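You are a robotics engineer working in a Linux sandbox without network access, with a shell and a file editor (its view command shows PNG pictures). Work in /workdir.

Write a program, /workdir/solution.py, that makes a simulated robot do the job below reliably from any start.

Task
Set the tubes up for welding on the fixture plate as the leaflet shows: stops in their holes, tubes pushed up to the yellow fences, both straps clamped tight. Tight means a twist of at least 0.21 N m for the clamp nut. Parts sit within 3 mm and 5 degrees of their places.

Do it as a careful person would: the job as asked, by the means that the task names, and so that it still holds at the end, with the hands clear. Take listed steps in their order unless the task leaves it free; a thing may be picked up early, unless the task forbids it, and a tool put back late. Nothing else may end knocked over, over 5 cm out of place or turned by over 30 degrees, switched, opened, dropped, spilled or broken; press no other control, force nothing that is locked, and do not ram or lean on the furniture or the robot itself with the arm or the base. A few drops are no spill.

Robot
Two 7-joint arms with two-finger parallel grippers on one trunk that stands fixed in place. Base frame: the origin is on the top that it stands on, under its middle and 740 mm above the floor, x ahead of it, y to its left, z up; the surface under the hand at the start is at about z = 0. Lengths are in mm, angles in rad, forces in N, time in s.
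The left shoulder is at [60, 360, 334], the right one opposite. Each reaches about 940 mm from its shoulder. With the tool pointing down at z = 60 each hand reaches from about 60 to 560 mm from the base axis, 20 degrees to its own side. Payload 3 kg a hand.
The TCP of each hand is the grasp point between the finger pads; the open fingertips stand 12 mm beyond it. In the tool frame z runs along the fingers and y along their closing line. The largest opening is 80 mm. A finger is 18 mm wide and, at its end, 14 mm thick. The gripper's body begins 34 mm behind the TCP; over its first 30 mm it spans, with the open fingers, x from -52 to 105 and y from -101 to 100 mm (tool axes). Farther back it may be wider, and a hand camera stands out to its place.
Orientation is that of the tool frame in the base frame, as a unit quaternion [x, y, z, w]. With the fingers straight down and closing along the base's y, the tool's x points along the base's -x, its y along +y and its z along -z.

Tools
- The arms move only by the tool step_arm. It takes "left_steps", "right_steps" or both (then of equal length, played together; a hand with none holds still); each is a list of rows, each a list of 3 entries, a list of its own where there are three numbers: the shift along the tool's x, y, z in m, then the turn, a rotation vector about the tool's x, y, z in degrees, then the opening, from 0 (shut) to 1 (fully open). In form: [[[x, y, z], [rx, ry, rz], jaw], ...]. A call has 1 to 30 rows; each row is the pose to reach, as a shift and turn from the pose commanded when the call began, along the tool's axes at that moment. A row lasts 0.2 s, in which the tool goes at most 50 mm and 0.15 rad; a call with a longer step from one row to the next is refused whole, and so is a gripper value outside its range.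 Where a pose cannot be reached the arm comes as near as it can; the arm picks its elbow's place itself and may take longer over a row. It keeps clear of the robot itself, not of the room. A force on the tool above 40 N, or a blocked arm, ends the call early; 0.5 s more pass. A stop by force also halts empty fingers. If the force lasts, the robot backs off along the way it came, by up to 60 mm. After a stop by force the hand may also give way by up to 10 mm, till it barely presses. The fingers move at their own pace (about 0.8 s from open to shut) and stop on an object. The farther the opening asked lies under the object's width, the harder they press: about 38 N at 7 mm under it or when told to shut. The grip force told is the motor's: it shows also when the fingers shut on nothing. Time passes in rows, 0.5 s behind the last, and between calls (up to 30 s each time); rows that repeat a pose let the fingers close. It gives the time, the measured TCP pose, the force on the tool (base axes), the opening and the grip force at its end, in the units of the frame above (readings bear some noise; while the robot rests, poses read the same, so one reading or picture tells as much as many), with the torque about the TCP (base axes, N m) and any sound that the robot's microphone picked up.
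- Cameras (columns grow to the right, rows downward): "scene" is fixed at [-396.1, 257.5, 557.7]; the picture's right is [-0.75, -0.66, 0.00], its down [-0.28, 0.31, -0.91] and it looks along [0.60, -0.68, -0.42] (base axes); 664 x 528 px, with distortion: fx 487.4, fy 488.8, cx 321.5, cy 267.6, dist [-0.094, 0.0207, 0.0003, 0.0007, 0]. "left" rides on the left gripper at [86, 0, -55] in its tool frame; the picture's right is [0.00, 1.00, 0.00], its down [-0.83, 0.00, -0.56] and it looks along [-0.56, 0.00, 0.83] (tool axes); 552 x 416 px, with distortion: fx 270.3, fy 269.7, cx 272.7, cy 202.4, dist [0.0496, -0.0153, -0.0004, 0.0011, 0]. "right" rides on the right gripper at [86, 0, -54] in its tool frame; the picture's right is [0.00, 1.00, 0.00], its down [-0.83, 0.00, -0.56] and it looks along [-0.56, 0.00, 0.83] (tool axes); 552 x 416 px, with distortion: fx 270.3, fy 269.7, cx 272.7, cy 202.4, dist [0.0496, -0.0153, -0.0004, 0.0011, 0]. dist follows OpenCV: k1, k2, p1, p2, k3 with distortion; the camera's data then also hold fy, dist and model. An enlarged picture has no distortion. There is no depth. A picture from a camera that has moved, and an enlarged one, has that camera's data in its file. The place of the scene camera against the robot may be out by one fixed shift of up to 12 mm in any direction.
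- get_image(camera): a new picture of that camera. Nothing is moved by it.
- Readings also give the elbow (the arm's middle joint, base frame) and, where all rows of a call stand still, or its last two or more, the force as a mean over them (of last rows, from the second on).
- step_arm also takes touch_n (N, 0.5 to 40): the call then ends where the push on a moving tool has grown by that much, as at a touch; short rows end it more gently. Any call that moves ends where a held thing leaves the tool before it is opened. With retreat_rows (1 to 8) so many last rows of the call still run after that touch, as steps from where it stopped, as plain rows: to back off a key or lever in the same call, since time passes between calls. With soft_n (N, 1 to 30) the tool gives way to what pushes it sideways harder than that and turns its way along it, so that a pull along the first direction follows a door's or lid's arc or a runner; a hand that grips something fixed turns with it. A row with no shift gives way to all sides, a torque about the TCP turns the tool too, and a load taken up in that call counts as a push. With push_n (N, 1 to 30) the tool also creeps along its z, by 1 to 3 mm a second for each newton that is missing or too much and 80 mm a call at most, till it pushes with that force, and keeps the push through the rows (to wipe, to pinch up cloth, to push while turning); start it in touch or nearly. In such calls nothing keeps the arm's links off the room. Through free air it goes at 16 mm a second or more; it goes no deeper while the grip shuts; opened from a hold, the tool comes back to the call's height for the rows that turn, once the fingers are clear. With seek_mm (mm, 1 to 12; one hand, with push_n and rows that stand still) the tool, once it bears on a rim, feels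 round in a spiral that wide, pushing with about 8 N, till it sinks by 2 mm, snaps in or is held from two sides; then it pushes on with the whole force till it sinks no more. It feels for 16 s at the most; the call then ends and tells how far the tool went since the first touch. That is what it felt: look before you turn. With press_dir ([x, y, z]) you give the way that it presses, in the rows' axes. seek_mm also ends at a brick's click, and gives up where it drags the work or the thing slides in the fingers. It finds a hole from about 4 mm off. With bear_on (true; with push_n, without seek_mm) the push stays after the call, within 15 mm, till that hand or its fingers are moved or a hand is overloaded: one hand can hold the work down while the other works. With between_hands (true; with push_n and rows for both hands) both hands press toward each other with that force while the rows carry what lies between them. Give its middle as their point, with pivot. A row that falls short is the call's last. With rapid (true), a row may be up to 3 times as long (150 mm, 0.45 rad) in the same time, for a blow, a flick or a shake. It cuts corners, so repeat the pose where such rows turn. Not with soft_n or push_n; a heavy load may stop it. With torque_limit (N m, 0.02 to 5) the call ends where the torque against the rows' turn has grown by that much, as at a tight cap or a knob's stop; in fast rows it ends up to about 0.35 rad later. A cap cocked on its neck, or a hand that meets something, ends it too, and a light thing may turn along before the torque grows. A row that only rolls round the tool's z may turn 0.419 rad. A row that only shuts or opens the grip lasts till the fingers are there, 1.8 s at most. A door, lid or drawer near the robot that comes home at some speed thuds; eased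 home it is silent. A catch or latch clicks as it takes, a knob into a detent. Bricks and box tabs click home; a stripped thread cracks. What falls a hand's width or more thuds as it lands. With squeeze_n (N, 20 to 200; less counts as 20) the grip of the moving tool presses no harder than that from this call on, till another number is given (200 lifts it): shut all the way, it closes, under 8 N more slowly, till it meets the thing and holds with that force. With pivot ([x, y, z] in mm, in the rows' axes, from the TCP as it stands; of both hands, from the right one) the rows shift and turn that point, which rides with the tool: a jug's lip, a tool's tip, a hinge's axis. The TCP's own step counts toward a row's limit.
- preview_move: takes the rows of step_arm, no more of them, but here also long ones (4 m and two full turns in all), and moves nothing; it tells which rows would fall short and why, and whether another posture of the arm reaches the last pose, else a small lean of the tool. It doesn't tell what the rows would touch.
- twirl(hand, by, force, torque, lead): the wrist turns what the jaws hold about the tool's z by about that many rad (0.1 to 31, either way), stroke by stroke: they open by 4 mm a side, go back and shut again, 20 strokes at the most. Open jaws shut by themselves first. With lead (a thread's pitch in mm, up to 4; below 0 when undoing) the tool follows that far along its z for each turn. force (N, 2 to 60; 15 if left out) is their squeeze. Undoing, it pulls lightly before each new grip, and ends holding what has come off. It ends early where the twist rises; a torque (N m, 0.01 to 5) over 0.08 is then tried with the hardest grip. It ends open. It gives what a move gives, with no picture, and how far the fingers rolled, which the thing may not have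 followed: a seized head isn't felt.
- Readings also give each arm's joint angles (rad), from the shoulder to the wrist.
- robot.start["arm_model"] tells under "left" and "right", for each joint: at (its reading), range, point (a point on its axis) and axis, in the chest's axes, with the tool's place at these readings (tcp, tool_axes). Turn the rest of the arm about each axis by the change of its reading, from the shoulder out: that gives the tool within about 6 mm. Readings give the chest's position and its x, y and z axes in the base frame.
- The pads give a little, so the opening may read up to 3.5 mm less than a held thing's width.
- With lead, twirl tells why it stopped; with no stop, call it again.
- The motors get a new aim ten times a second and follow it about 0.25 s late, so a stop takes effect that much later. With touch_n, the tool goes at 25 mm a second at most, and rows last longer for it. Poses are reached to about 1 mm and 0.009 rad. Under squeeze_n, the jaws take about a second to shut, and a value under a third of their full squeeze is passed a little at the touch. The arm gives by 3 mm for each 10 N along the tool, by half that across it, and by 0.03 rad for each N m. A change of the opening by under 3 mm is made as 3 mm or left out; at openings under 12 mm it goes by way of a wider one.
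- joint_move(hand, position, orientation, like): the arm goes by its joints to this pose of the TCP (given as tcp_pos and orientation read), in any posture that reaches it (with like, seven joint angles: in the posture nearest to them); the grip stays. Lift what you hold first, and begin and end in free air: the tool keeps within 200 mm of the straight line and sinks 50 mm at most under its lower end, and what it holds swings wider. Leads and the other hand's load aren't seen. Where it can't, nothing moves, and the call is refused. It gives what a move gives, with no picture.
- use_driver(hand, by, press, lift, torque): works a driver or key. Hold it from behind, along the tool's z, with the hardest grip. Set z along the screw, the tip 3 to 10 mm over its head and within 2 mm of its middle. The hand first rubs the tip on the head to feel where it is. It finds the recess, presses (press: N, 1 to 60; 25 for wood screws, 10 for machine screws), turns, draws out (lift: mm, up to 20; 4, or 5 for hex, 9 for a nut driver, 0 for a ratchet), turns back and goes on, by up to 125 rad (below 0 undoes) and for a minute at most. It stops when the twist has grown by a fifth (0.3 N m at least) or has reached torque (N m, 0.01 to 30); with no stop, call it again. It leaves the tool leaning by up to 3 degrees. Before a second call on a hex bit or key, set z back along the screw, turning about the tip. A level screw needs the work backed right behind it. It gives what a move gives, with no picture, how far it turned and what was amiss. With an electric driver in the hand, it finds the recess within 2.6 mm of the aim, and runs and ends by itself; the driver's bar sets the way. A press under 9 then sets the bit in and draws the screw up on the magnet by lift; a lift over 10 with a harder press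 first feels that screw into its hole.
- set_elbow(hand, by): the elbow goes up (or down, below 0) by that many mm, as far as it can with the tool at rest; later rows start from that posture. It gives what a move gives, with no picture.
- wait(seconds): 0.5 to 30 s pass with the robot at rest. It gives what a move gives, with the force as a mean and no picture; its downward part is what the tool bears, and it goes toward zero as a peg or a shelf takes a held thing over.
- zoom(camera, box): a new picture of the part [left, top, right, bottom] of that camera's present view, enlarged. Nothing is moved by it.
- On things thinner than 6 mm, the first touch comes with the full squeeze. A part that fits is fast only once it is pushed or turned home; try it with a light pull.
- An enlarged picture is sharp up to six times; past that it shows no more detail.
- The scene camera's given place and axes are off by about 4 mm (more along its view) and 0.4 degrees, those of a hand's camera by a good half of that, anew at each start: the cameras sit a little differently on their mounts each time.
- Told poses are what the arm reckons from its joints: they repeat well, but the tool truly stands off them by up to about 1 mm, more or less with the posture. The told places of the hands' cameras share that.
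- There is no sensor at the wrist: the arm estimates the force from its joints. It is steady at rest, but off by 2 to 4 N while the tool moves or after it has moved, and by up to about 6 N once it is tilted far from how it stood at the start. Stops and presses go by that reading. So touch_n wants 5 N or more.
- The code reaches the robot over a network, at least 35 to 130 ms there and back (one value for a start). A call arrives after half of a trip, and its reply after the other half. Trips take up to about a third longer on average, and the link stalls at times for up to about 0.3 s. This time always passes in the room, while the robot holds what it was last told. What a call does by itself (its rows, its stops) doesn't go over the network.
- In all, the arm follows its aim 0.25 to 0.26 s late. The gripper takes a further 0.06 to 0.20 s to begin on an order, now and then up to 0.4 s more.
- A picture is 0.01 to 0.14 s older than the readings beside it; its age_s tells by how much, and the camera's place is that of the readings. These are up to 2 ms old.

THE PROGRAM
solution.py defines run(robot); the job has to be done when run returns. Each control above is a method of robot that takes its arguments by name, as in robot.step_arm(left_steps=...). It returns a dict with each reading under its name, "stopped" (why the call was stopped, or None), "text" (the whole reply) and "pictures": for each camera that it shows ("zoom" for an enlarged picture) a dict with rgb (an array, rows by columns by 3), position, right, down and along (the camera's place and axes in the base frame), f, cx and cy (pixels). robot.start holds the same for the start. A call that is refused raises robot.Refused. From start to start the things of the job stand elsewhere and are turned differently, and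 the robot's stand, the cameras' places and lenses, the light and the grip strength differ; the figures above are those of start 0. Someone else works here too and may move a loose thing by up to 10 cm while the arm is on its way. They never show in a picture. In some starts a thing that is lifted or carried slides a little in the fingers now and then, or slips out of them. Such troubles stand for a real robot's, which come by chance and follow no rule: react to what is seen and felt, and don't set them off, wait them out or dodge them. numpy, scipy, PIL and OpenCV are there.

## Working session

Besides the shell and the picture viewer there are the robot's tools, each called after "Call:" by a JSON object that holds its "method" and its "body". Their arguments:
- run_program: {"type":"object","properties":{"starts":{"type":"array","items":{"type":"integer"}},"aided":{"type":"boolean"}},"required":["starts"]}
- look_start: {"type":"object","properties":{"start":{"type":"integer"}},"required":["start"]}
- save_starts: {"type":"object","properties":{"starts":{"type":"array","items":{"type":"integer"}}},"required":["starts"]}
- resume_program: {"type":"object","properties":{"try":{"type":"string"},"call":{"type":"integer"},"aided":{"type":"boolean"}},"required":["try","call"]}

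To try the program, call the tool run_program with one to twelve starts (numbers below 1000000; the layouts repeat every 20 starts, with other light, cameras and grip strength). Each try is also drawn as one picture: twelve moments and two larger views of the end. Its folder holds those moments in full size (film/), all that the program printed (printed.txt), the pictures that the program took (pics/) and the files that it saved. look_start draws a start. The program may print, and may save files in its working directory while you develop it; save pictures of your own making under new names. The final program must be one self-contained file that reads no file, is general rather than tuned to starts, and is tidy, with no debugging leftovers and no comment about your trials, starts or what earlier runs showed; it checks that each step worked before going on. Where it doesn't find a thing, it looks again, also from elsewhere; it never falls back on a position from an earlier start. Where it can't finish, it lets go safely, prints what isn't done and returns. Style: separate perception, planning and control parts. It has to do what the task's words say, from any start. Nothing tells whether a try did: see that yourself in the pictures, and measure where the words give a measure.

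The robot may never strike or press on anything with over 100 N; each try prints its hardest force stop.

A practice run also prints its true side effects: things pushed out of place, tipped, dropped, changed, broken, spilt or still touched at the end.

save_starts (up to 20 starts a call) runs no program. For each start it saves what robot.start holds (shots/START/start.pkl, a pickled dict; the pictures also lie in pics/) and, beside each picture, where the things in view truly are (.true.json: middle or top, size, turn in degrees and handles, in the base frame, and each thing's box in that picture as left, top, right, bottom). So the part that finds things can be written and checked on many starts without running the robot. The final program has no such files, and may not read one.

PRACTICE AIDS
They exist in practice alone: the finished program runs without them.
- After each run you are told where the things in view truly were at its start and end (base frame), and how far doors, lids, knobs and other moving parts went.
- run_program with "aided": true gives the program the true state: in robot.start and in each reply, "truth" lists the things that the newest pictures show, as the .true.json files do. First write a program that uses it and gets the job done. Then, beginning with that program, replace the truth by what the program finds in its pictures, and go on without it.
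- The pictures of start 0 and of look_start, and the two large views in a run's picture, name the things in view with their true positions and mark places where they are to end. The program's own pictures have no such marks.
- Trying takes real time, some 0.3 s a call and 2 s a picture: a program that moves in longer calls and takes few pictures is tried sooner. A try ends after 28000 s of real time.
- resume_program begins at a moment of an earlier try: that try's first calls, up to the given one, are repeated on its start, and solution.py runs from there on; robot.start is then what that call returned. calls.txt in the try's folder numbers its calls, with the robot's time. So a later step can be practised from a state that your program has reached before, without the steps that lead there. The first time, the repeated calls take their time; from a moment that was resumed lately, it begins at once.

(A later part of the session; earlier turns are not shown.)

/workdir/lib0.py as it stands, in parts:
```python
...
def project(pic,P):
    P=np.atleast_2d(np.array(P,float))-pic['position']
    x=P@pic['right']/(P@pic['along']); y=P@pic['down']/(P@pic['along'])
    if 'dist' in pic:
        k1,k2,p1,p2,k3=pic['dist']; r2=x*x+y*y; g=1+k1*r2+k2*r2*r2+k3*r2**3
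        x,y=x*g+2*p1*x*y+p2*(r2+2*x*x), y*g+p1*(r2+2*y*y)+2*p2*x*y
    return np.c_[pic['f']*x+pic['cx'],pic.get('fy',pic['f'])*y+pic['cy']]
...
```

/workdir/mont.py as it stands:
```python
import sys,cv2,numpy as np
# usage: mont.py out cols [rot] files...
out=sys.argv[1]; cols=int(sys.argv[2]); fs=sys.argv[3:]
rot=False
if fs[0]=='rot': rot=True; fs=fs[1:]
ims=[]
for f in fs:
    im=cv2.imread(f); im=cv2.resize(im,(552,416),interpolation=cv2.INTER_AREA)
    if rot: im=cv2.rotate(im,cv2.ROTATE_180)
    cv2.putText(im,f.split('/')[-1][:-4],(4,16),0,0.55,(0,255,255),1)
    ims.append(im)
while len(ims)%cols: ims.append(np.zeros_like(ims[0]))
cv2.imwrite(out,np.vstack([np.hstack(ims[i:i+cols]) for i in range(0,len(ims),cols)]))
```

Call:
{"method": "run_program", "body": {"starts": [10,11,12,13,14,15,16,17,18,19], "aided": true}}

```text
start 10: the program ran to its end; ended at 28 s after 17 calls; force stops 0; side effects: none; picture: runs/013_start10/film.png
truly, at the start (base frame, mm): long tube middle [429.0, 5.0, 13.0], turned -7.0 degrees; long tube middle [340.0, -56.0, 13.0], turned 1.0 degrees; short tube middle [287.0, -143.0, 13.0], turned 154.0 degrees; short tube middle [508.0, -124.0, 13.0], turned -4.0 degrees; short tube middle [472.0, -710.0, 13.0], turned -11.0 degrees; round stop middle [354.0, -557.0, 17.0], turned 23.0 degrees; round stop middle [492.0, -502.0, 17.0], turned -165.0 degrees; round stop middle [150.0, -511.0, 12.0], turned 90.0 degrees; round stop middle [88.0, -591.0, 17.0], turned 11.0 degrees; round stop middle [150.0, -626.0, 17.0], turned -139.0 degrees; round stop middle [340.0, -699.0, 17.0], turned 93.0 degrees; clamp strap middle [433.0, -609.0, 6.0], turned -85.0 degrees; clamp strap middle [425.0, -656.0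, 6.0], turned -90.0 degrees; clamp nut middle [486.0, -444.0, 6.0], turned 96.0 degrees; clamp nut middle [462.0, -245.0, 6.0], turned -161.0 degrees; rubber glide middle [486.0, 94.0, 6.0], turned -90.0 degrees
truly, at the end (base frame, mm): long tube middle [429.0, 5.0, 13.0], turned -7.0 degrees; long tube middle [340.0, -56.0, 13.0], turned 1.0 degrees; short tube middle [287.0, -143.0, 13.0], turned 154.0 degrees; short tube middle [508.0, -124.0, 13.0], turned -4.0 degrees; short tube middle [472.0, -710.0, 13.0], turned -11.0 degrees; round stop middle [354.0, -557.0, 17.0], turned 23.0 degrees; round stop middle [492.0, -502.0, 17.0], turned -165.0 degrees; round stop middle [150.0, -511.0, 12.0], turned 90.0 degrees; round stop middle [88.0, -591.0, 17.0], turned 11.0 degrees; round stop middle [150.0, -626.0, 17.0], turned -139.0 degrees; round stop middle [340.0, -699.0, 17.0], turned 93.0 degrees; clamp strap middle [433.0, -609.0, 6.0], turned -85.0 degrees; clamp strap middle [425.0, -656.0, 6.0], turned -90.0 degrees; clamp nut middle [486.0, -444.0, 6.0], turned 96.0 degrees; clamp nut middle [462.0, -245.0, 6.0], turned -161.0 degrees; stop block middle [260.0, -665.0, 9.0], turned -90.0 degrees

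start 11: the program ran to its end; ended at 28 s after 16 calls; force stops 0; side effects: none; picture: runs/013_start11/film.png
truly, at the start (base frame, mm): long tube middle [419.0, -76.0, 13.0], turned -1.0 degrees; long tube middle [323.0, -143.0, 13.0], turned 7.0 degrees; short tube middle [455.0, -244.0, 13.0], turned -10.0 degrees; short tube middle [428.0, -836.0, 13.0], turned 155.0 degrees; round stop middle [144.0, -550.0, 17.0], turned 4.0 degrees; round stop middle [44.0, -823.0, 17.0], turned 82.0 degrees; round stop middle [270.0, -878.0, 17.0], turned 127.0 degrees; round stop middle [465.0, -484.0, 17.0], turned -138.0 degrees; round stop middle [518.0, -543.0, 17.0], turned 116.0 degrees; round stop middle [502.0, -615.0, 17.0], turned -118.0 degrees; clamp strap middle [81.0, -654.0, 6.0], turned -10.0 degrees; clamp strap middle [425.0, -756.0, 6.0], turned -90.0 degrees; clamp nut middle [478.0, -329.0, 6.0], turned -18.0 degrees; clamp nut middle [548.0, -716.0, 6.0], turned 30.0 degrees; rubber glide middle [486.0, -6.0, 6.0], turned -90.0 degrees; rubber glide middle [486.0, 66.0, 6.0], turned -90.0 degrees
truly, at the end (base frame, mm): long tube middle [419.0, -76.0, 13.0], turned -1.0 degrees; long tube middle [323.0, -143.0, 13.0], turned 7.0 degrees; short tube middle [230.0, -246.0, 13.0], turned -158.0 degrees; short tube middle [455.0, -244.0, 13.0], turned -10.0 degrees; short tube middle [428.0, -836.0, 13.0], turned 155.0 degrees; round stop middle [144.0, -550.0, 17.0], turned 4.0 degrees; round stop middle [44.0, -823.0, 17.0], turned 82.0 degrees; round stop middle [270.0, -878.0, 17.0], turned 127.0 degrees; clamp strap middle [81.0, -654.0, 6.0], turned -10.0 degrees; clamp strap middle [425.0, -756.0, 6.0],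 turned -90.0 degrees; clamp nut middle [478.0, -329.0, 6.0], turned -18.0 degrees; stop block middle [260.0, -765.0, 9.0], turned -90.0 degrees; upturned stool frame middle [335.0, 315.0, 60.0], turned -90.0 degrees; feet leaflet middle [629.0, 315.0, 133.0], turned -90.0 degrees

start 12: the program ran to its end; ended at 27 s after 17 calls; force stops 0; side effects: none; picture: runs/013_start12/film.png
truly, at the start (base frame, mm): long tube middle [368.0, -2.0, 13.0], turned -5.0 degrees; long tube middle [365.0, -60.0, 13.0], turned 0.0 degrees; short tube middle [435.0, -135.0, 13.0], turned 147.0 degrees; short tube middle [392.0, -700.0, 13.0], turned -1.0 degrees; round stop middle [343.0, -560.0, 17.0], turned -141.0 degrees; round stop middle [103.0, -669.0, 17.0], turned 175.0 degrees; round stop middle [96.0, -526.0, 17.0], turned 118.0 degrees; round stop middle [92.0, -621.0, 17.0], turned -36.0 degrees; round stop middle [175.0, -724.0, 17.0], turned 102.0 degrees; round stop middle [476.0, -747.0, 17.0], turned -174.0 degrees; clamp strap middle [425.0, -600.0, 6.0], turned -90.0 degrees; clamp strap middle [469.0, -653.0, 6.0], turned -91.0 degrees; clamp nut middle [498.0, -234.0, 6.0], turned 76.0 degrees; clamp nut middle [480.0, -454.0, 6.0], turned -165.0 degrees; rubber glide middle [486.0, 94.0, 6.0], turned -90.0 degrees; rubber glide middle [414.0, 94.0, 6.0], turned -90.0 degrees
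truly, at the end (base frame, mm): long tube middle [368.0, -2.0, 13.0], turned -5.0 degrees; long tube middle [365.0, -60.0, 13.0], turned 0.0 degrees; short tube middle [244.0, -129.0, 13.0], turned 22.0 degrees; short tube middle [435.0, -135.0, 13.0], turned 147.0 degrees; short tube middle [392.0, -700.0, 13.0], turned -1.0 degrees; round stop middle [343.0, -560.0, 17.0], turned -141.0 degrees; round stop middle [103.0, -669.0, 17.0], turned 175.0 degrees; round stop middle [96.0, -526.0, 17.0], turned 118.0 degrees; round stop middle [92.0, -621.0, 17.0], turned -36.0 degrees; round stop middle [175.0, -724.0, 17.0], turned 102.0 degrees; clamp strap middle [425.0, -600.0, 6.0], turned -90.0 degrees; clamp strap middle [469.0, -653.0, 6.0], turned -91.0 degrees; clamp nut middle [498.0, -234.0, 6.0], turned 76.0 degrees; clamp nut middle [480.0, -454.0, 6.0], turned -165.0 degrees; stop block middle [260.0, -665.0, 9.0], turned -90.0 degrees; upturned stool frame middle [335.0, 415.0, 60.0], turned -90.0 degrees

start 13: the program ran to its end; ended at 26 s after 17 calls; force stops 0; side effects: none; picture: runs/013_start13/film.png
truly, at the start (base frame, mm): long tube middle [410.0, -93.0, 13.0], turned -177.0 degrees; long tube middle [331.0, -152.0, 13.0], turned 3.0 degrees; short tube middle [210.0, -234.0, 13.0], turned -165.0 degrees; short tube middle [468.0, -215.0, 13.0], turned -178.0 degrees; short tube middle [459.0, -813.0, 13.0], turned 1.0 degrees; round stop middle [349.0, -833.0, 17.0], turned 28.0 degrees; round stop middle [497.0, -561.0, 17.0], turned -9.0 degrees; round stop middle [569.0, -852.0, 17.0], turned -17.0 degrees; round stop middle [407.0, -875.0, 17.0], turned -52.0 degrees; clamp strap middle [450.0,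 -710.0, 6.0], turned -92.0 degrees; clamp strap middle [464.0, -756.0, 6.0], turned -88.0 degrees; clamp nut middle [476.0, -662.0, 6.0], turned 80.0 degrees; clamp nut middle [503.0, -409.0, 6.0], turned 9.0 degrees; rubber glide middle [486.0, -6.0, 6.0], turned -90.0 degrees; rubber glide middle [486.0, 66.0, 6.0], turned -90.0 degrees; rubber glide middle [414.0, -6.0, 6.0], turned -90.0 degrees
truly, at the end (base frame, mm): long tube middle [410.0, -93.0, 13.0], turned -177.0 degrees; long tube middle [331.0, -152.0, 13.0], turned 3.0 degrees; short tube middle [210.0, -234.0, 13.0], turned -165.0 degrees; short tube middle [468.0, -215.0, 13.0], turned -178.0 degrees; short tube middle [459.0, -813.0, 13.0], turned 1.0 degrees; round stop middle [164.0, -547.0, 17.0], turned -134.0 degrees; round stop middle [349.0, -833.0, 17.0], turned 28.0 degrees; round stop middle [134.0, -625.0, 17.0], turned -62.0 degrees; round stop middle [497.0, -561.0, 17.0], turned -9.0 degrees; round stop middle [569.0, -852.0, 17.0], turned -17.0 degrees; round stop middle [407.0, -875.0, 17.0], turned -52.0 degrees; clamp strap middle [450.0, -710.0, 6.0], turned -92.0 degrees; clamp strap middle [464.0, -756.0, 6.0], turned -88.0 degrees; clamp nut middle [476.0, -662.0, 6.0], turned 80.0 degrees; clamp nut middle [503.0, -409.0, 6.0], turned 9.0 degrees; stop block middle [260.0, -765.0, 9.0], turned -90.0 degrees

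start 14: the program ran to its end; ended at 28 s after 17 calls; force stops 0; side effects: none; picture: runs/013_start14/film.png
truly, at the start (base frame, mm): long tube middle [268.0, -80.0, 13.0], turned -2.0 degrees; short tube middle [267.0, -249.0, 13.0], turned -154.0 degrees; short tube middle [479.0, -347.0, 13.0], turned 66.0 degrees; short tube middle [490.0, -837.0, 13.0], turned -10.0 degrees; round stop middle [73.0, -869.0, 17.0], turned 178.0 degrees; round stop middle [381.0, -807.0, 17.0], turned 148.0 degrees; round stop middle [380.0, -749.0, 17.0], turned 33.0 degrees; round stop middle [233.0, -883.0, 17.0], turned -66.0 degrees; round stop middle [228.0, -661.0, 17.0], turned -55.0 degrees; round stop middle [169.0, -573.0, 17.0], turned -132.0 degrees; clamp strap middle [418.0, -695.0, 6.0], turned -90.0 degrees; clamp strap middle [107.0, -738.0, 6.0], turned 30.0 degrees; clamp nut middle [487.0, -523.0, 6.0], turned -20.0 degrees; clamp nut middle [493.0, -595.0, 6.0], turned -95.0 degrees; rubber glide middle [486.0, -6.0, 6.0], turned -90.0 degrees; rubber glide middle [414.0, -6.0, 6.0], turned -90.0 degrees
truly, at the end (base frame, mm): long tube middle [268.0, -80.0, 13.0], turned -2.0 degrees; long tube middle [205.0, -151.0, 13.0], turned -8.0 degrees; short tube middle [267.0, -249.0, 13.0], turned -154.0 degrees; short tube middle [479.0, -347.0, 13.0], turned 66.0 degrees; short tube middle [490.0, -837.0, 13.0], turned -10.0 degrees; round stop middle [73.0, -869.0, 17.0], turned 178.0 degrees; round stop middle [381.0, -807.0, 17.0], turned 148.0 degrees; round stop middle [380.0, -749.0, 17.0], turned 33.0 degrees; round stop middle [233.0, -883.0, 17.0], turned -66.0 degrees; round stop middle [228.0, -661.0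, 17.0], turned -55.0 degrees; round stop middle [169.0, -573.0, 17.0], turned -132.0 degrees; clamp strap middle [418.0, -695.0, 6.0], turned -90.0 degrees; clamp strap middle [107.0, -738.0, 6.0], turned 30.0 degrees; stop block middle [260.0, -765.0, 9.0], turned -90.0 degrees; upturned stool frame middle [335.0, 315.0, 60.0], turned -90.0 degrees; feet leaflet middle [629.0, 315.0, 133.0], turned -90.0 degrees

start 15: the program ran to its end; ended at 26 s after 16 calls; force stops 0; side effects: none; picture: runs/013_start15/film.png
truly, at the start (base frame, mm): long tube middle [336.0, 3.0, 13.0], turned -6.0 degrees; long tube middle [428.0, -91.0, 13.0], turned 1.0 degrees; short tube middle [153.0, -152.0, 13.0], turned 51.0 degrees; short tube middle [494.0, -232.0, 13.0], turned -93.0 degrees; short tube middle [392.0, -731.0, 13.0], turned 164.0 degrees; round stop middle [234.0, -559.0, 17.0], turned -23.0 degrees; round stop middle [438.0, -497.0, 17.0], turned 86.0 degrees; round stop middle [492.0, -499.0, 17.0], turned -7.0 degrees; round stop middle [433.0, -583.0, 17.0], turned 92.0 degrees; round stop middle [469.0, -430.0, 12.0], turned -98.0 degrees; clamp strap middle [413.0, -647.0, 6.0], turned -82.0 degrees; clamp nut middle [501.0, -438.0, 6.0], turned -108.0 degrees; clamp nut middle [497.0, -360.0, 6.0], turned -158.0 degrees; welding leaflet middle [644.0, -345.0, 133.0], turned -89.0 degrees; rubber glide middle [486.0, 94.0, 6.0], turned -90.0 degrees; stop block middle [260.0, -665.0, 9.0], turned -90.0 degrees
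truly, at the end (base frame, mm): long tube middle [336.0, 3.0, 13.0], turned -6.0 degrees; long tube middle [428.0, -91.0, 13.0], turned 1.0 degrees; short tube middle [153.0, -152.0, 13.0], turned 51.0 degrees; short tube middle [494.0, -232.0, 13.0], turned -93.0 degrees; short tube middle [392.0, -731.0, 13.0], turned 164.0 degrees; round stop middle [234.0, -559.0, 17.0], turned -23.0 degrees; round stop middle [27.0, -670.0, 17.0], turned 55.0 degrees; round stop middle [438.0, -497.0, 17.0], turned 86.0 degrees; round stop middle [433.0, -583.0, 17.0], turned 92.0 degrees; round stop middle [469.0, -430.0, 12.0], turned -98.0 degrees; clamp strap middle [103.0, -578.0, 6.0], turned -6.0 degrees; clamp strap middle [413.0, -647.0, 6.0], turned -82.0 degrees; clamp nut middle [501.0, -438.0, 6.0], turned -108.0 degrees; clamp nut middle [497.0, -360.0, 6.0], turned -158.0 degrees; stop block middle [260.0, -665.0, 9.0], turned -90.0 degrees; feet leaflet middle [629.0, 415.0, 133.0], turned -90.0 degrees

start 16: the program ran to its end; ended at 26 s after 17 calls; force stops 0; side effects: none; picture: runs/013_start16/film.png
truly, at the start (base frame, mm): long tube middle [300.0, 104.0, 13.0], turned 3.0 degrees; long tube middle [347.0, 46.0, 13.0], turned 1.0 degrees; short tube middle [115.0, -78.0, 13.0], turned -17.0 degrees; short tube middle [466.0, -88.0, 13.0], turned 97.0 degrees; short tube middle [453.0, -613.0, 13.0], turned 180.0 degrees; round stop middle [466.0, -360.0, 17.0], turned -94.0 degrees; round stop middle [338.0, -457.0, 17.0], turned -57.0 degrees; round stop middle [399.0, -658.0, 17.0], turned -145.0 degrees; round stop middle [179.0, -527.0, 17.0], turned 76.0 degrees; clamp strap middle [419.0, -511.0, 6.0], turned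 -93.0 degrees; clamp strap middle [414.0, -569.0, 6.0], turned -89.0 degrees; clamp nut middle [496.0, -422.0, 6.0], turned -22.0 degrees; clamp nut middle [473.0, -272.0, 6.0], turned -20.0 degrees; welding leaflet middle [644.0, -237.0, 133.0], turned -91.0 degrees; stop block middle [260.0, -565.0, 9.0], turned -90.0 degrees; rubber glide middle [486.0, 194.0, 6.0], turned -90.0 degrees
truly, at the end (base frame, mm): long tube middle [300.0, 104.0, 13.0], turned 3.0 degrees; long tube middle [347.0, 46.0, 13.0], turned 1.0 degrees; short tube middle [115.0, -78.0, 13.0], turned -17.0 degrees; short tube middle [466.0, -88.0, 13.0], turned 97.0 degrees; short tube middle [453.0, -613.0, 13.0], turned 180.0 degrees; round stop middle [466.0, -360.0, 17.0], turned -94.0 degrees; round stop middle [338.0, -457.0, 17.0], turned -57.0 degrees; round stop middle [96.0, -629.0, 17.0], turned 150.0 degrees; round stop middle [60.0, -579.0, 17.0], turned -48.0 degrees; round stop middle [399.0, -658.0, 17.0], turned -145.0 degrees; round stop middle [179.0, -527.0, 17.0], turned 76.0 degrees; clamp strap middle [419.0, -511.0, 6.0], turned -93.0 degrees; clamp strap middle [414.0, -569.0, 6.0], turned -89.0 degrees; clamp nut middle [496.0, -422.0, 6.0], turned -22.0 degrees; clamp nut middle [473.0, -272.0, 6.0], turned -20.0 degrees; stop block middle [260.0, -565.0, 9.0], turned -90.0 degrees

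start 17: the program ran to its end; ended at 28 s after 17 calls; force stops 0; side effects: none; picture: runs/013_start17/film.png
truly, at the start (base frame, mm): long tube middle [347.0, -69.0, 13.0], turned -2.0 degrees; long tube middle [275.0, -159.0, 13.0], turned 0.0 degrees; short tube middle [476.0, -416.0, 13.0], turned -112.0 degrees; short tube middle [323.0, -248.0, 13.0], turned -47.0 degrees; short tube middle [424.0, -806.0, 13.0], turned -2.0 degrees; round stop middle [368.0, -875.0, 17.0], turned 176.0 degrees; round stop middle [471.0, -656.0, 17.0], turned -114.0 degrees; round stop middle [177.0, -678.0, 17.0], turned -34.0 degrees; round stop middle [613.0, -806.0, 17.0], turned 143.0 degrees; round stop middle [225.0, -876.0, 17.0], turned 139.0 degrees; round stop middle [122.0, -566.0, 17.0], turned 19.0 degrees; clamp strap middle [425.0, -700.0, 6.0], turned -90.0 degrees; clamp strap middle [420.0, -752.0, 6.0], turned -81.0 degrees; clamp nut middle [458.0, -534.0, 6.0], turned 93.0 degrees; clamp nut middle [473.0, -583.0, 6.0], turned -98.0 degrees; rubber glide middle [486.0, -6.0, 6.0], turned -90.0 degrees
truly, at the end (base frame, mm): long tube middle [347.0, -69.0, 13.0], turned -2.0 degrees; long tube middle [275.0, -159.0, 13.0], turned 0.0 degrees; short tube middle [476.0, -416.0, 13.0], turned -112.0 degrees; short tube middle [323.0, -248.0, 13.0], turned -47.0 degrees; short tube middle [424.0, -806.0, 13.0], turned -2.0 degrees; round stop middle [368.0, -875.0, 17.0], turned 176.0 degrees; round stop middle [177.0, -678.0, 17.0], turned -34.0 degrees; round stop middle [613.0, -806.0, 17.0], turned 143.0 degrees; round stop middle [225.0, -876.0, 17.0], turned 139.0 degrees; round stop middle [122.0, -566.0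, 17.0], turned 19.0 degrees; clamp strap middle [425.0, -700.0, 6.0], turned -90.0 degrees; clamp strap middle [420.0, -752.0, 6.0], turned -81.0 degrees; clamp nut middle [458.0, -534.0, 6.0], turned 93.0 degrees; stop block middle [260.0, -765.0, 9.0], turned -90.0 degrees; upturned stool frame middle [335.0, 315.0, 60.0], turned -90.0 degrees; feet leaflet middle [629.0, 315.0, 133.0], turned -90.0 degrees
posture differs [-0.93 -0.05  1.52  1.99  0.36  1.67  0.51] [-0.76 -0.03  1.36  1.99  0.34  1.66  0.53]

start 18: the program ran to its end; ended at 25 s after 16 calls; force stops 0; side effects: none; picture: runs/013_start18/film.png
truly, at the start (base frame, mm): long tube middle [374.0, 4.0, 13.0], turned 1.0 degrees; long tube middle [294.0, -54.0, 13.0], turned 0.0 degrees; short tube middle [237.0, -153.0, 13.0], turned -157.0 degrees; short tube middle [423.0, -328.0, 13.0], turned -109.0 degrees; short tube middle [352.0, -716.0, 13.0], turned -1.0 degrees; round stop middle [411.0, -512.0, 17.0], turned -92.0 degrees; round stop middle [345.0, -581.0, 12.0], turned -1.0 degrees; round stop middle [400.0, -557.0, 17.0], turned 22.0 degrees; round stop middle [369.0, -656.0, 17.0], turned -157.0 degrees; round stop middle [296.0, -595.0, 17.0], turned -54.0 degrees; clamp strap middle [443.0, -603.0, 6.0], turned 91.0 degrees; clamp strap middle [430.0, -761.0, 6.0], turned -89.0 degrees; clamp nut middle [438.0, -177.0, 6.0], turned 94.0 degrees; clamp nut middle [438.0, -438.0, 6.0], turned -103.0 degrees; welding leaflet middle [580.0, -356.0, 133.0], turned -93.0 degrees; rubber glide middle [436.0, 94.0, 6.0], turned -90.0 degrees
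truly, at the end (base frame, mm): long tube middle [374.0, 4.0, 13.0], turned 1.0 degrees; long tube middle [294.0, -54.0, 13.0], turned 0.0 degrees; short tube middle [237.0, -153.0, 13.0], turned -157.0 degrees; short tube middle [423.0, -328.0, 13.0], turned -109.0 degrees; short tube middle [352.0, -716.0, 13.0], turned -1.0 degrees; round stop middle [411.0, -512.0, 17.0], turned -92.0 degrees; round stop middle [345.0, -581.0, 12.0], turned -1.0 degrees; round stop middle [90.0, -656.0, 17.0], turned -65.0 degrees; round stop middle [400.0, -557.0, 17.0], turned 22.0 degrees; round stop middle [369.0, -656.0, 17.0], turned -157.0 degrees; round stop middle [296.0, -595.0, 17.0], turned -54.0 degrees; clamp strap middle [443.0, -603.0, 6.0], turned 91.0 degrees; clamp strap middle [430.0, -761.0, 6.0], turned -89.0 degrees; clamp nut middle [438.0, -177.0, 6.0], turned 94.0 degrees; clamp nut middle [438.0, -438.0, 6.0], turned -103.0 degrees; stop block middle [210.0, -665.0, 9.0], turned -90.0 degrees

start 19: the program ran to its end; ended at 29 s after 17 calls; force stops 0; side effects: none; picture: runs/013_start19/film.png
truly, at the start (base frame, mm): long tube middle [469.0, -81.0, 13.0], turned 0.0 degrees; long tube middle [231.0, -180.0, 13.0], turned -15.0 degrees; short tube middle [293.0, -270.0, 13.0], turned 5.0 degrees; short tube middle [446.0, -225.0, 13.0], turned 8.0 degrees; short tube middle [394.0, -848.0, 13.0], turned 165.0 degrees; round stop middle [270.0, -661.0, 17.0], turned -70.0 degrees; round stop middle [137.0, -619.0, 17.0], turned -23.0 degrees; round stop middle [210.0, -877.0, 17.0], turned -74.0 degrees; round stop middle [143.0, -435.0, 12.0], turned 93.0 degrees; round stop middle [623.0, -782.0, 17.0],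 turned -128.0 degrees; round stop middle [137.0, -794.0, 17.0], turned -163.0 degrees; clamp strap middle [423.0, -688.0, 6.0], turned -95.0 degrees; clamp strap middle [462.0, -760.0, 6.0], turned -87.0 degrees; clamp nut middle [475.0, -449.0, 6.0], turned -176.0 degrees; clamp nut middle [458.0, -526.0, 6.0], turned 73.0 degrees; rubber glide middle [486.0, -6.0, 6.0], turned -90.0 degrees
truly, at the end (base frame, mm): long tube middle [469.0, -81.0, 13.0], turned 0.0 degrees; short tube middle [293.0, -270.0, 13.0], turned 5.0 degrees; short tube middle [446.0, -225.0, 13.0], turned 8.0 degrees; short tube middle [394.0, -848.0, 13.0], turned 165.0 degrees; round stop middle [270.0, -661.0, 17.0], turned -70.0 degrees; round stop middle [137.0, -619.0, 17.0], turned -23.0 degrees; round stop middle [210.0, -877.0, 17.0], turned -74.0 degrees; round stop middle [143.0, -435.0, 12.0], turned 93.0 degrees; round stop middle [623.0, -782.0, 17.0], turned -128.0 degrees; round stop middle [137.0, -794.0, 17.0], turned -163.0 degrees; clamp strap middle [423.0, -688.0, 6.0], turned -95.0 degrees; clamp strap middle [462.0, -760.0, 6.0], turned -87.0 degrees; clamp nut middle [458.0, -526.0, 6.0], turned 73.0 degrees; stop block middle [260.0, -765.0, 9.0], turned -90.0 degrees; upturned stool frame middle [335.0, 315.0, 60.0], turned -90.0 degrees; feet leaflet middle [629.0, 315.0, 133.0], turned -90.0 degrees
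```

```bash
cd /workdir
mkdir -p data; for s in $(seq 0 19); do d=$(ls -d runs/01[23]_start$s); ln -sfn ../$d data/$s; done; python3 mont.py v/t.png 3 data/18/s[0-6].png data/3/s0.png data/9/s0.png
```

```text
(no output)
```

View /workdir/v/t.png

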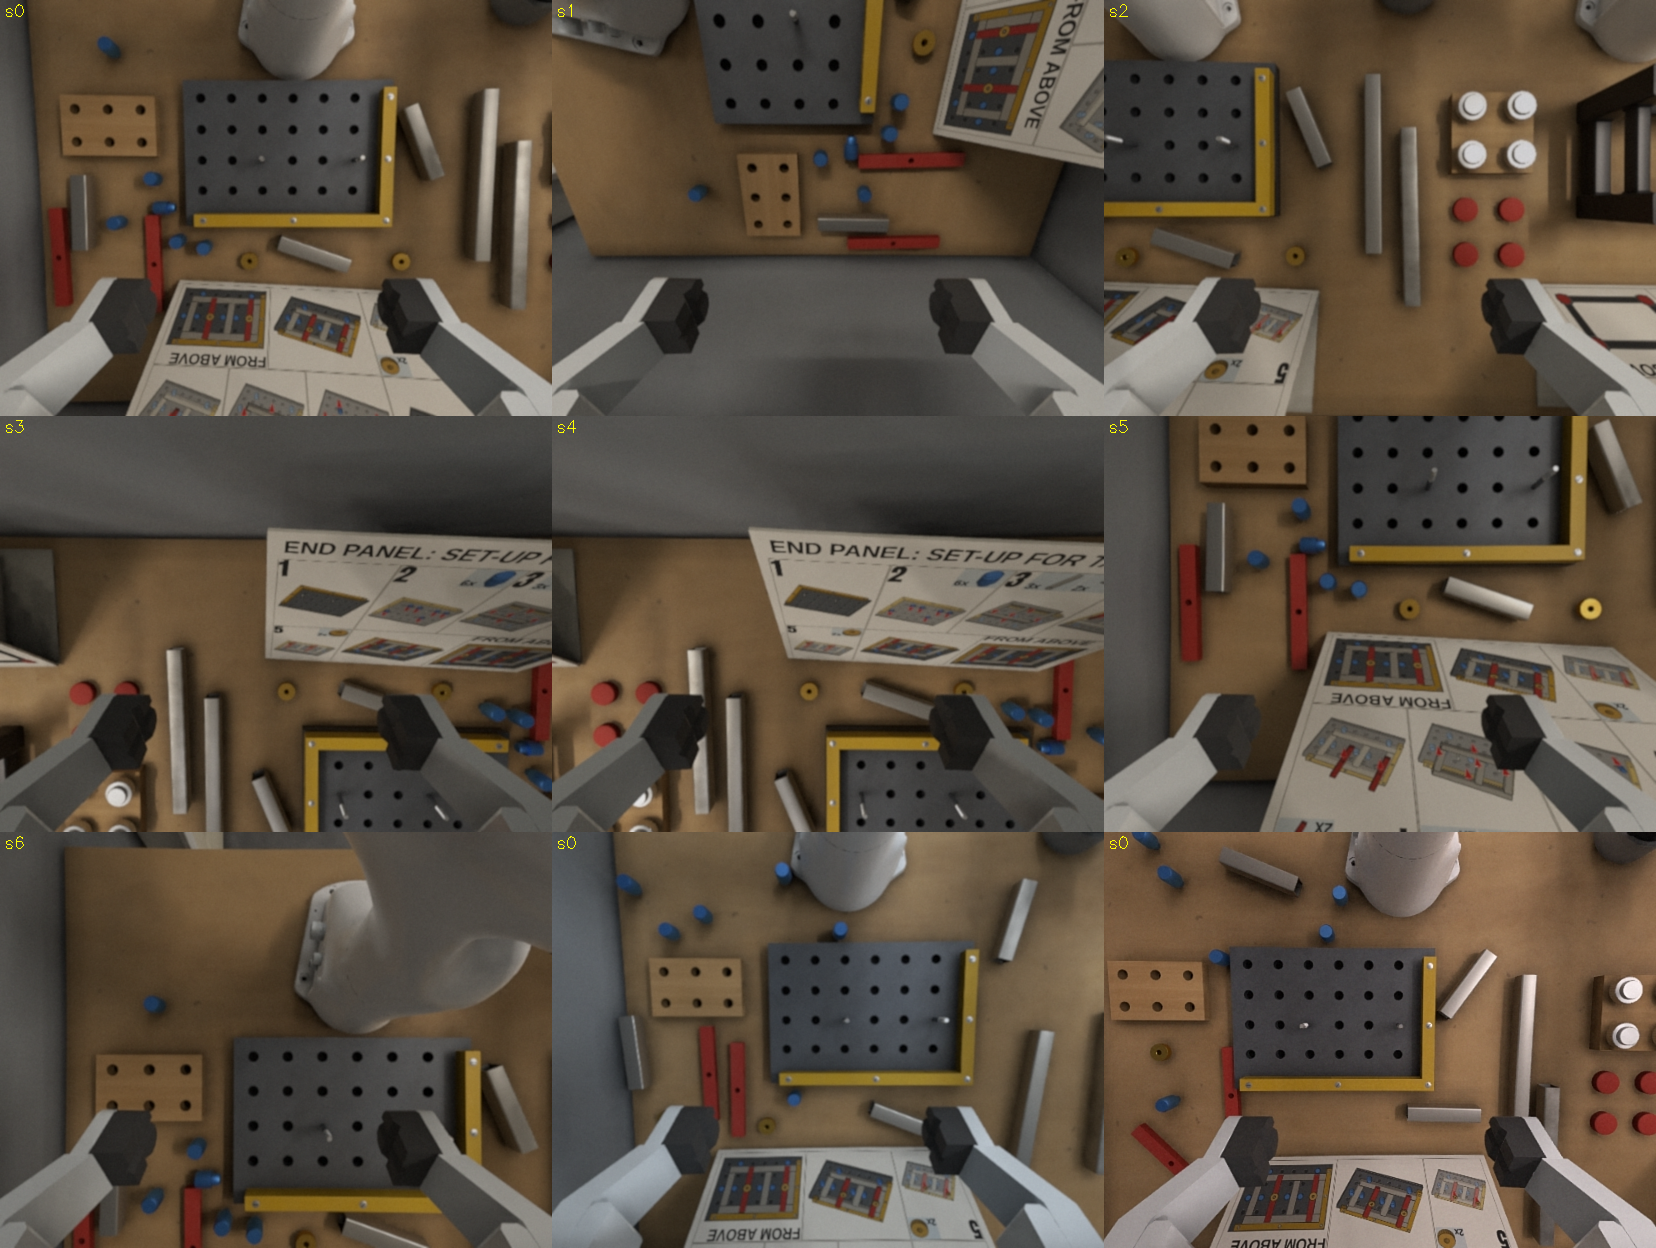

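```bash
cd /workdir; cat > /tmp/col.py <<'E'
import sys,glob; sys.path.insert(0,'/tmp'); sys.path.insert(0,'/workdir')
from pl import *
np.set_printoptions(precision=2,suppress=True,linewidth=170)
import collections
acc=collections.defaultdict(list); tiles=[]
for s in range(20):
    th=pickle.load(open(f'data/{s}/things.pkl','rb'))
    print(s,dict(collections.Counter(t['name'][:9] for t in th if t['name'][:5] in('round','clamp','long ','short'))),[ (t['centre'][:2],t['yaw']) for t in th if t['name']=='welding leaflet'],end=' ')
    for v in (0,2,5,6):
        p=pickle.load(open(f'data/{s}/s{v}.pkl','rb')); im=cv2.GaussianBlur(p['rgb'].astype(np.float32),(0,0),0.8)+4
        L=np.log(im); ab=np.stack([L[...,0]-L[...,1],L[...,2]-L[...,1],L[...,1]],-1)
        m=(ab[...,0]-ab[...,1]>0.4)&(ab[...,0]<0.6)&(ab[...,1]>-0.85); w=np.median(ab[m],0)
        if v==0: print('wood',w,ab[m].std(0))
        for t in th:
            c=np.array(t['centre'],float); c[2]=t['foot_top_z'][1]
            if 'nut' in t['name']: c[0]+=9
            if 'strap' in t['name']: a=np.radians(t['yaw']+90); c[:2]+=25*np.array([np.cos(a),np.sin(a)])
            u,vv=project(p,c)[0]
            if 5<u<547 and 5<vv<270 and (t['name'][:5] in('round','clamp','long ','short') or 'glide' in t['name']): acc[t['name']].append(ab[int(vv+.5),int(u+.5)]-w)
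        sb=[t for t in th if t['name']=='stop block'][0]['centre']
        for n,c in (('plate',(sb[0]+30,sb[1]+275,20)),('fence',(sb[0]+153,sb[1]+340,40)),('block',(sb[0],sb[1],18))):
            u,vv=project(p,c)[0]
            if 5<u<547 and 5<vv<270: acc[n].append(ab[int(vv+.5),int(u+.5)]-w)
for n,a in acc.items(): print(n,len(a),*np.percentile(a,[3,50,97],axis=0).T)
E
python3 /tmp/col.py; python3 mont.py v/t.png 4 data/{1,2,5,6,7,8,10,11,12,13,14,15}/s0.png
```

```text
0 {'long tube': 2, 'short tub': 3, 'round sto': 6, 'clamp str': 2, 'clamp nut': 2} [([632.0, -449.0], -89.0)] wood [ 0.23 -0.32  4.56] [0.03 0.07 0.25]
1 {'long tube': 2, 'short tub': 3, 'round sto': 6, 'clamp str': 2, 'clamp nut': 2} [([632.0, -348.0], -89.0)] wood [ 0.22 -0.36  4.63] [0.03 0.07 0.27]
2 {'long tube': 2, 'short tub': 3, 'round sto': 6, 'clamp str': 2, 'clamp nut': 2} [([638.0, -360.0], -89.0)] wood [ 0.18 -0.29  4.69] [0.03 0.08 0.29]
3 {'long tube': 2, 'short tub': 3, 'round sto': 6, 'clamp str': 2, 'clamp nut': 2} [([645.0, -382.0], -89.0)] wood [ 0.17 -0.29  4.49] [0.03 0.08 0.26]
4 {'long tube': 2, 'short tub': 3, 'round sto': 6, 'clamp str': 2, 'clamp nut': 2} [([636.0, -559.0], -87.0)] wood [ 0.17 -0.32  4.83] [0.03 0.06 0.26]
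5 {'long tube': 2, 'short tub': 3, 'round sto': 6, 'clamp str': 2, 'clamp nut': 2} [([639.0, -357.0], -92.0)] wood [ 0.34 -0.38  4.7 ] [0.03 0.08 0.27]
6 {'long tube': 2, 'short tub': 3, 'round sto': 6, 'clamp str': 2, 'clamp nut': 2} [([639.0, -460.0], -90.0)] wood [ 0.28 -0.45  4.47] [0.03 0.06 0.25]Traceback (most recent call last):
  File "/tmp/col.py", line 20, in <module>
    sb=[t for t in th if t['name']=='stop block'][0]['centre']
       ~~~~~~~~~~~~~~~~~~~~~~~~~~~~~~~~~~~~~~~~~~^^^
IndexError: list index out of range
```

View /workdir/v/t.png

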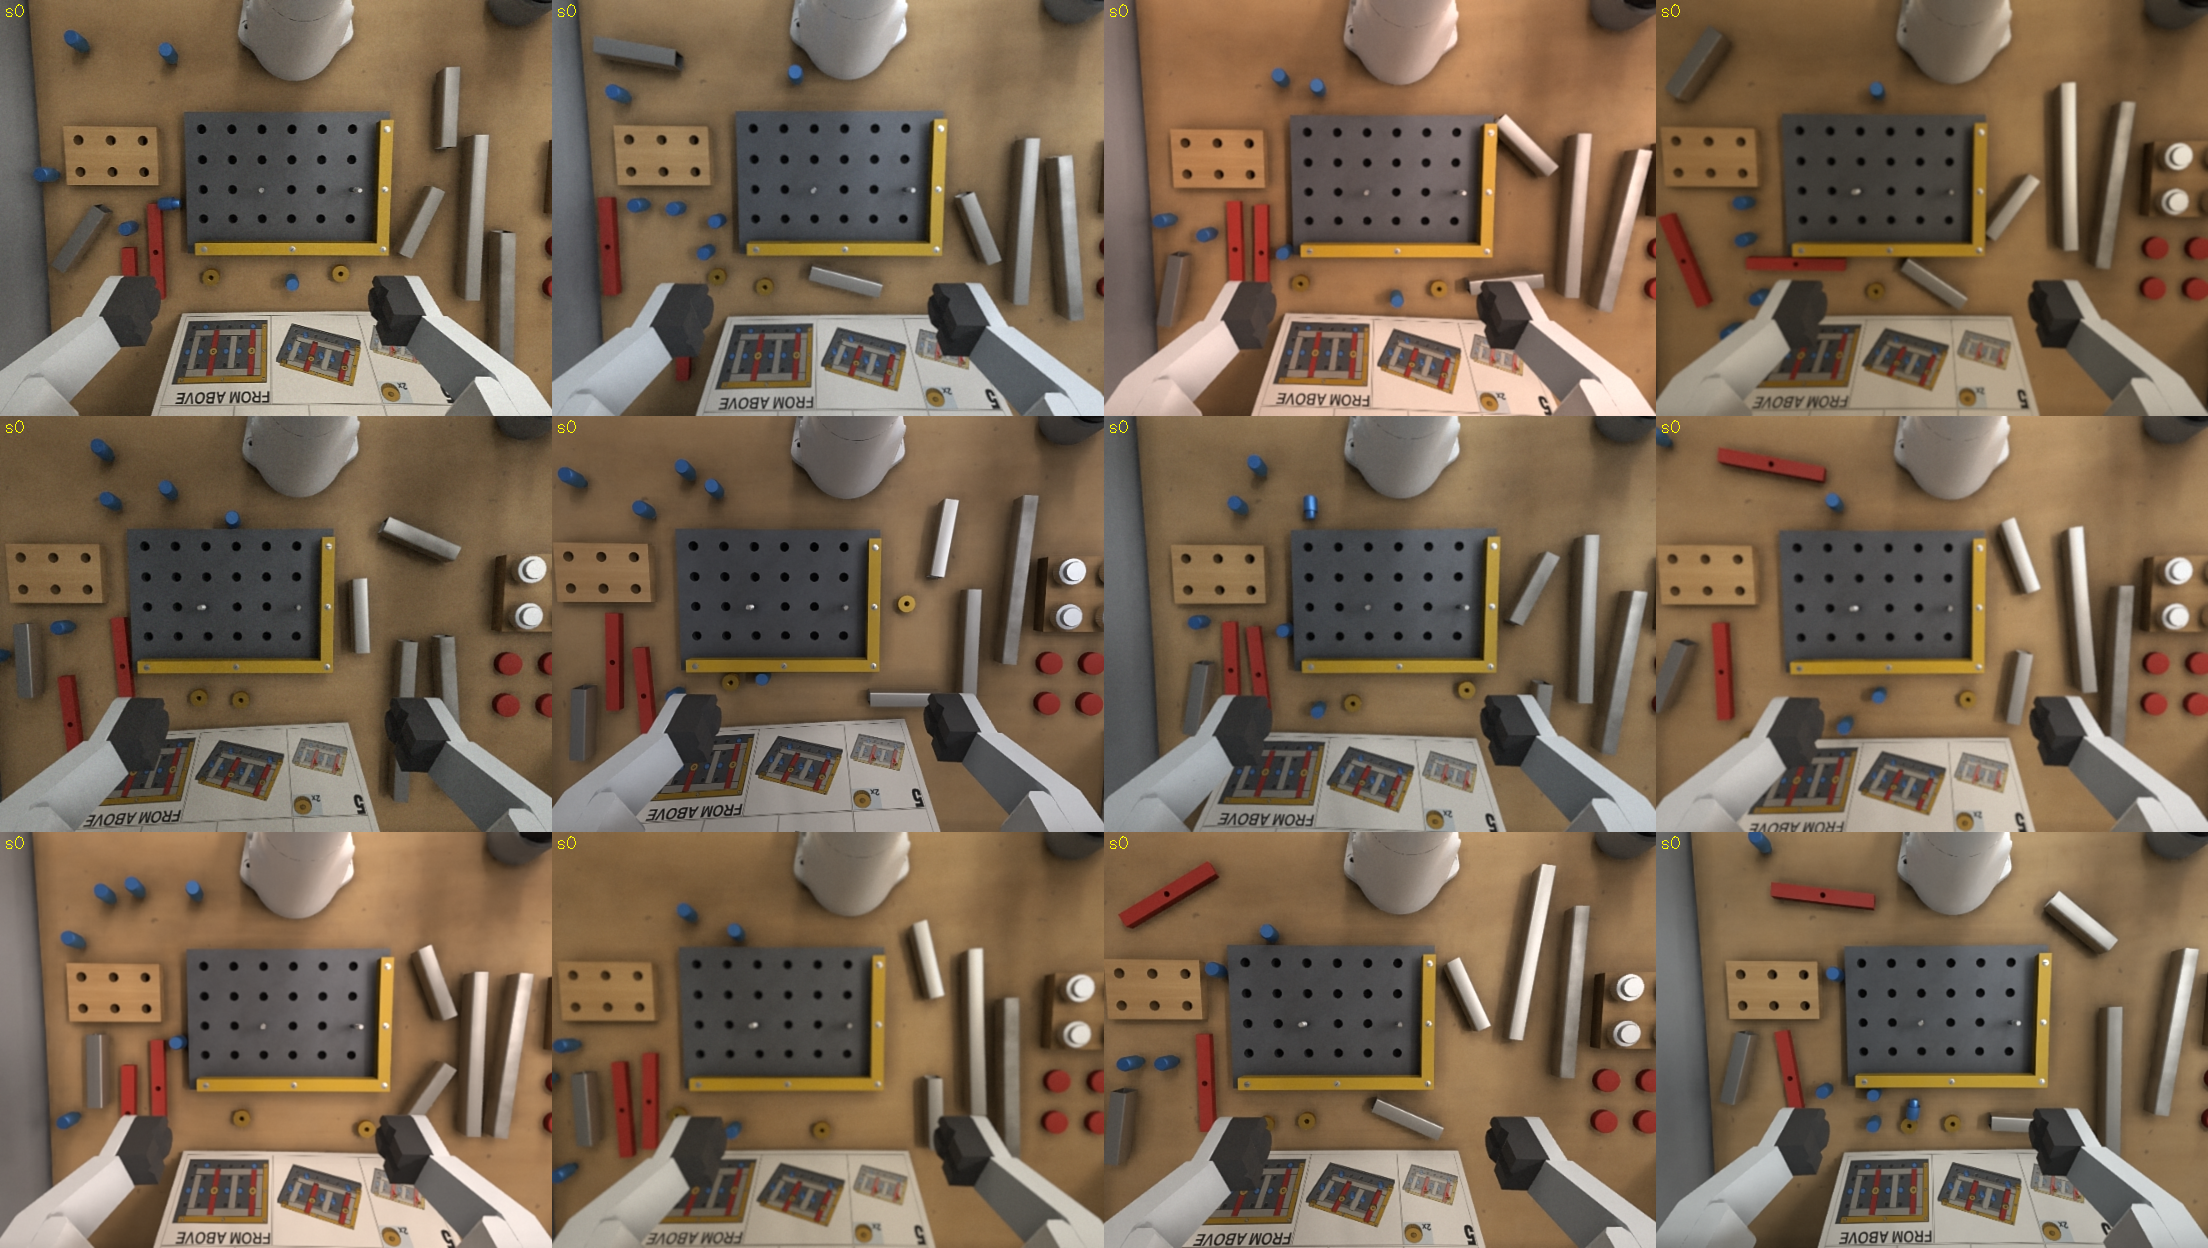

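```bash
cd /workdir; cat > /tmp/fixtruth.py <<'E'
import pickle,numpy as np
SB={0:-765,1:-665,2:-665,3:-615,4:-865,5:-665,6:-765,7:-765,8:-765,9:-765,10:-665,11:-765,12:-665,13:-765,14:-765,15:-665,16:-565,17:-765,18:-665,19:-765}
for s in range(20):
    th=pickle.load(open(f'data/{s}/things.pkl','rb'))
    if not [t for t in th if t['name']=='stop block']: th.append(dict(name='stop block',centre=[260.,SB[s],9.],size=[150,96,18],yaw=-90,tilt=0,foot_top_z=[0,18]))
    pickle.dump(th,open(f'data/{s}/things.pkl','wb'))
E
python3 /tmp/fixtruth.py; python3 /tmp/col.py | sed "s/{'long tube': 2, 'short tub': 3, 'round sto': 6, 'clamp str': 2, 'clamp nut': 2}/all/"; python3 -c "
import pickle
for s in (0,1,15):
  for t in pickle.load(open(f'data/{s}/things.pkl','rb')):
    if t['tilt'] or t['name'][:5] not in('round','clamp','long ','short'): print(s,list(t.values()))" | sort -u -k2,3 
```

```text
0 all [([632.0, -449.0], -89.0)] wood [ 0.23 -0.32  4.56] [0.03 0.07 0.25]
1 all [([632.0, -348.0], -89.0)] wood [ 0.22 -0.36  4.63] [0.03 0.07 0.27]
2 all [([638.0, -360.0], -89.0)] wood [ 0.18 -0.29  4.69] [0.03 0.08 0.29]
3 all [([645.0, -382.0], -89.0)] wood [ 0.17 -0.29  4.49] [0.03 0.08 0.26]
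4 all [([636.0, -559.0], -87.0)] wood [ 0.17 -0.32  4.83] [0.03 0.06 0.26]
5 all [([639.0, -357.0], -92.0)] wood [ 0.34 -0.38  4.7 ] [0.03 0.08 0.27]
6 all [([639.0, -460.0], -90.0)] wood [ 0.28 -0.45  4.47] [0.03 0.06 0.25]
7 all [([628.0, -477.0], -87.0)] wood [ 0.21 -0.34  4.48] [0.03 0.06 0.23]
8 all [([624.0, -459.0], -87.0)] wood [ 0.22 -0.3   4.53] [0.03 0.07 0.25]
9 all [([646.0, -419.0], -89.0)] wood [ 0.27 -0.33  4.49] [0.03 0.06 0.25]
10 all [([641.0, -438.0], -92.0)] wood [ 0.2  -0.32  4.63] [0.03 0.08 0.25]
11 all [([648.0, -465.0], -90.0)] wood [ 0.24 -0.36  4.71] [0.03 0.06 0.26]
12 all [([640.0, -351.0], -91.0)] wood [ 0.28 -0.36  4.73] [0.03 0.07 0.27]
13 all [([639.0, -465.0], -90.0)] wood [ 0.26 -0.41  4.6 ] [0.03 0.06 0.25]
14 all [([639.0, -465.0], -90.0)] wood [ 0.24 -0.36  4.63] [0.03 0.06 0.26]
15 all [([644.0, -345.0], -89.0)] wood [ 0.2  -0.33  4.67] [0.03 0.08 0.26]
16 all [([644.0, -237.0], -91.0)] wood [ 0.24 -0.33  4.66] [0.03 0.08 0.26]
17 all [([629.0, -491.0], -89.0)] wood [ 0.15 -0.28  4.8 ] [0.04 0.08 0.25]
18 all [([580.0, -356.0], -93.0)] wood [ 0.24 -0.38  4.34] [0.03 0.08 0.3 ]
19 all [([643.0, -481.0], -88.0)] wood [ 0.19 -0.31  4.61] [0.03 0.07 0.26]
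long tube 66 [-0.22 -0.19 -0.17] [0.26 0.28 0.33] [-0.01  0.28  0.91]
short tube 103 [-0.21 -0.19 -0.17] [0.26 0.29 0.32] [-0.2   0.19  0.77]
round stop 206 [-0.78 -0.73 -0.67] [0.69 0.76 0.8 ] [-0.4  -0.09  0.49]
clamp strap 63 [0.63 0.78 0.87] [0.17 0.21 0.25] [-0.82 -0.66 -0.51]
plate 49 [-0.24 -0.23 -0.21] [0.34 0.36 0.38] [-0.41 -0.22  0.62]
fence 59 [-0.03 -0.01  0.03] [-0.9  -0.72 -0.3 ] [0.13 0.35 0.52]
block 40 [0.   0.02 0.04] [-0.06 -0.05 -0.03] [0.12 0.2  0.28]
clamp nut 46 [-0.16  0.02  0.05] [-0.52 -0.45 -0.14] [-0.3   0.24  0.83]
rubber glide 26 [0.73 0.78 0.82] [0.17 0.19 0.23] [-0.93 -0.66 -0.53]
1 ['feet leaflet', [629.0, 415.0, 133.0], [420.0, 193.0, 265.0], -90.0, 0, [0.0, 265.0]]
0 ['knurled foot', [331.0, -6.0, 24.0], [42.0, 42.0, 40.0], -90.0, 0, [4.0, 44.0]]
1 ['round stop', [340.0, -574.0, 12.0], [24.0, 24.0, 34.0], 2.0, 90, [-5.0, 28.0]]
0 ['rubber glide', [486.0, -6.0, 6.0], [39.0, 39.0, 12.0], -90.0, 0, [0.0, 12.0]]
0 ['stop block', [260.0, -765.0, 9.0], [150.0, 96.0, 18.0], -90.0, 0, [0.0, 18.0]]
0 ['upturned stool frame', [335.0, 315.0, 60.0], [288.0, 188.0, 120.0], -90.0, 0, [0.0, 120.0]]
0 ['welding leaflet', [632.0, -449.0, 133.0], [420.0, 193.0, 265.0], -89.0, 0, [0.0, 265.0]]
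```

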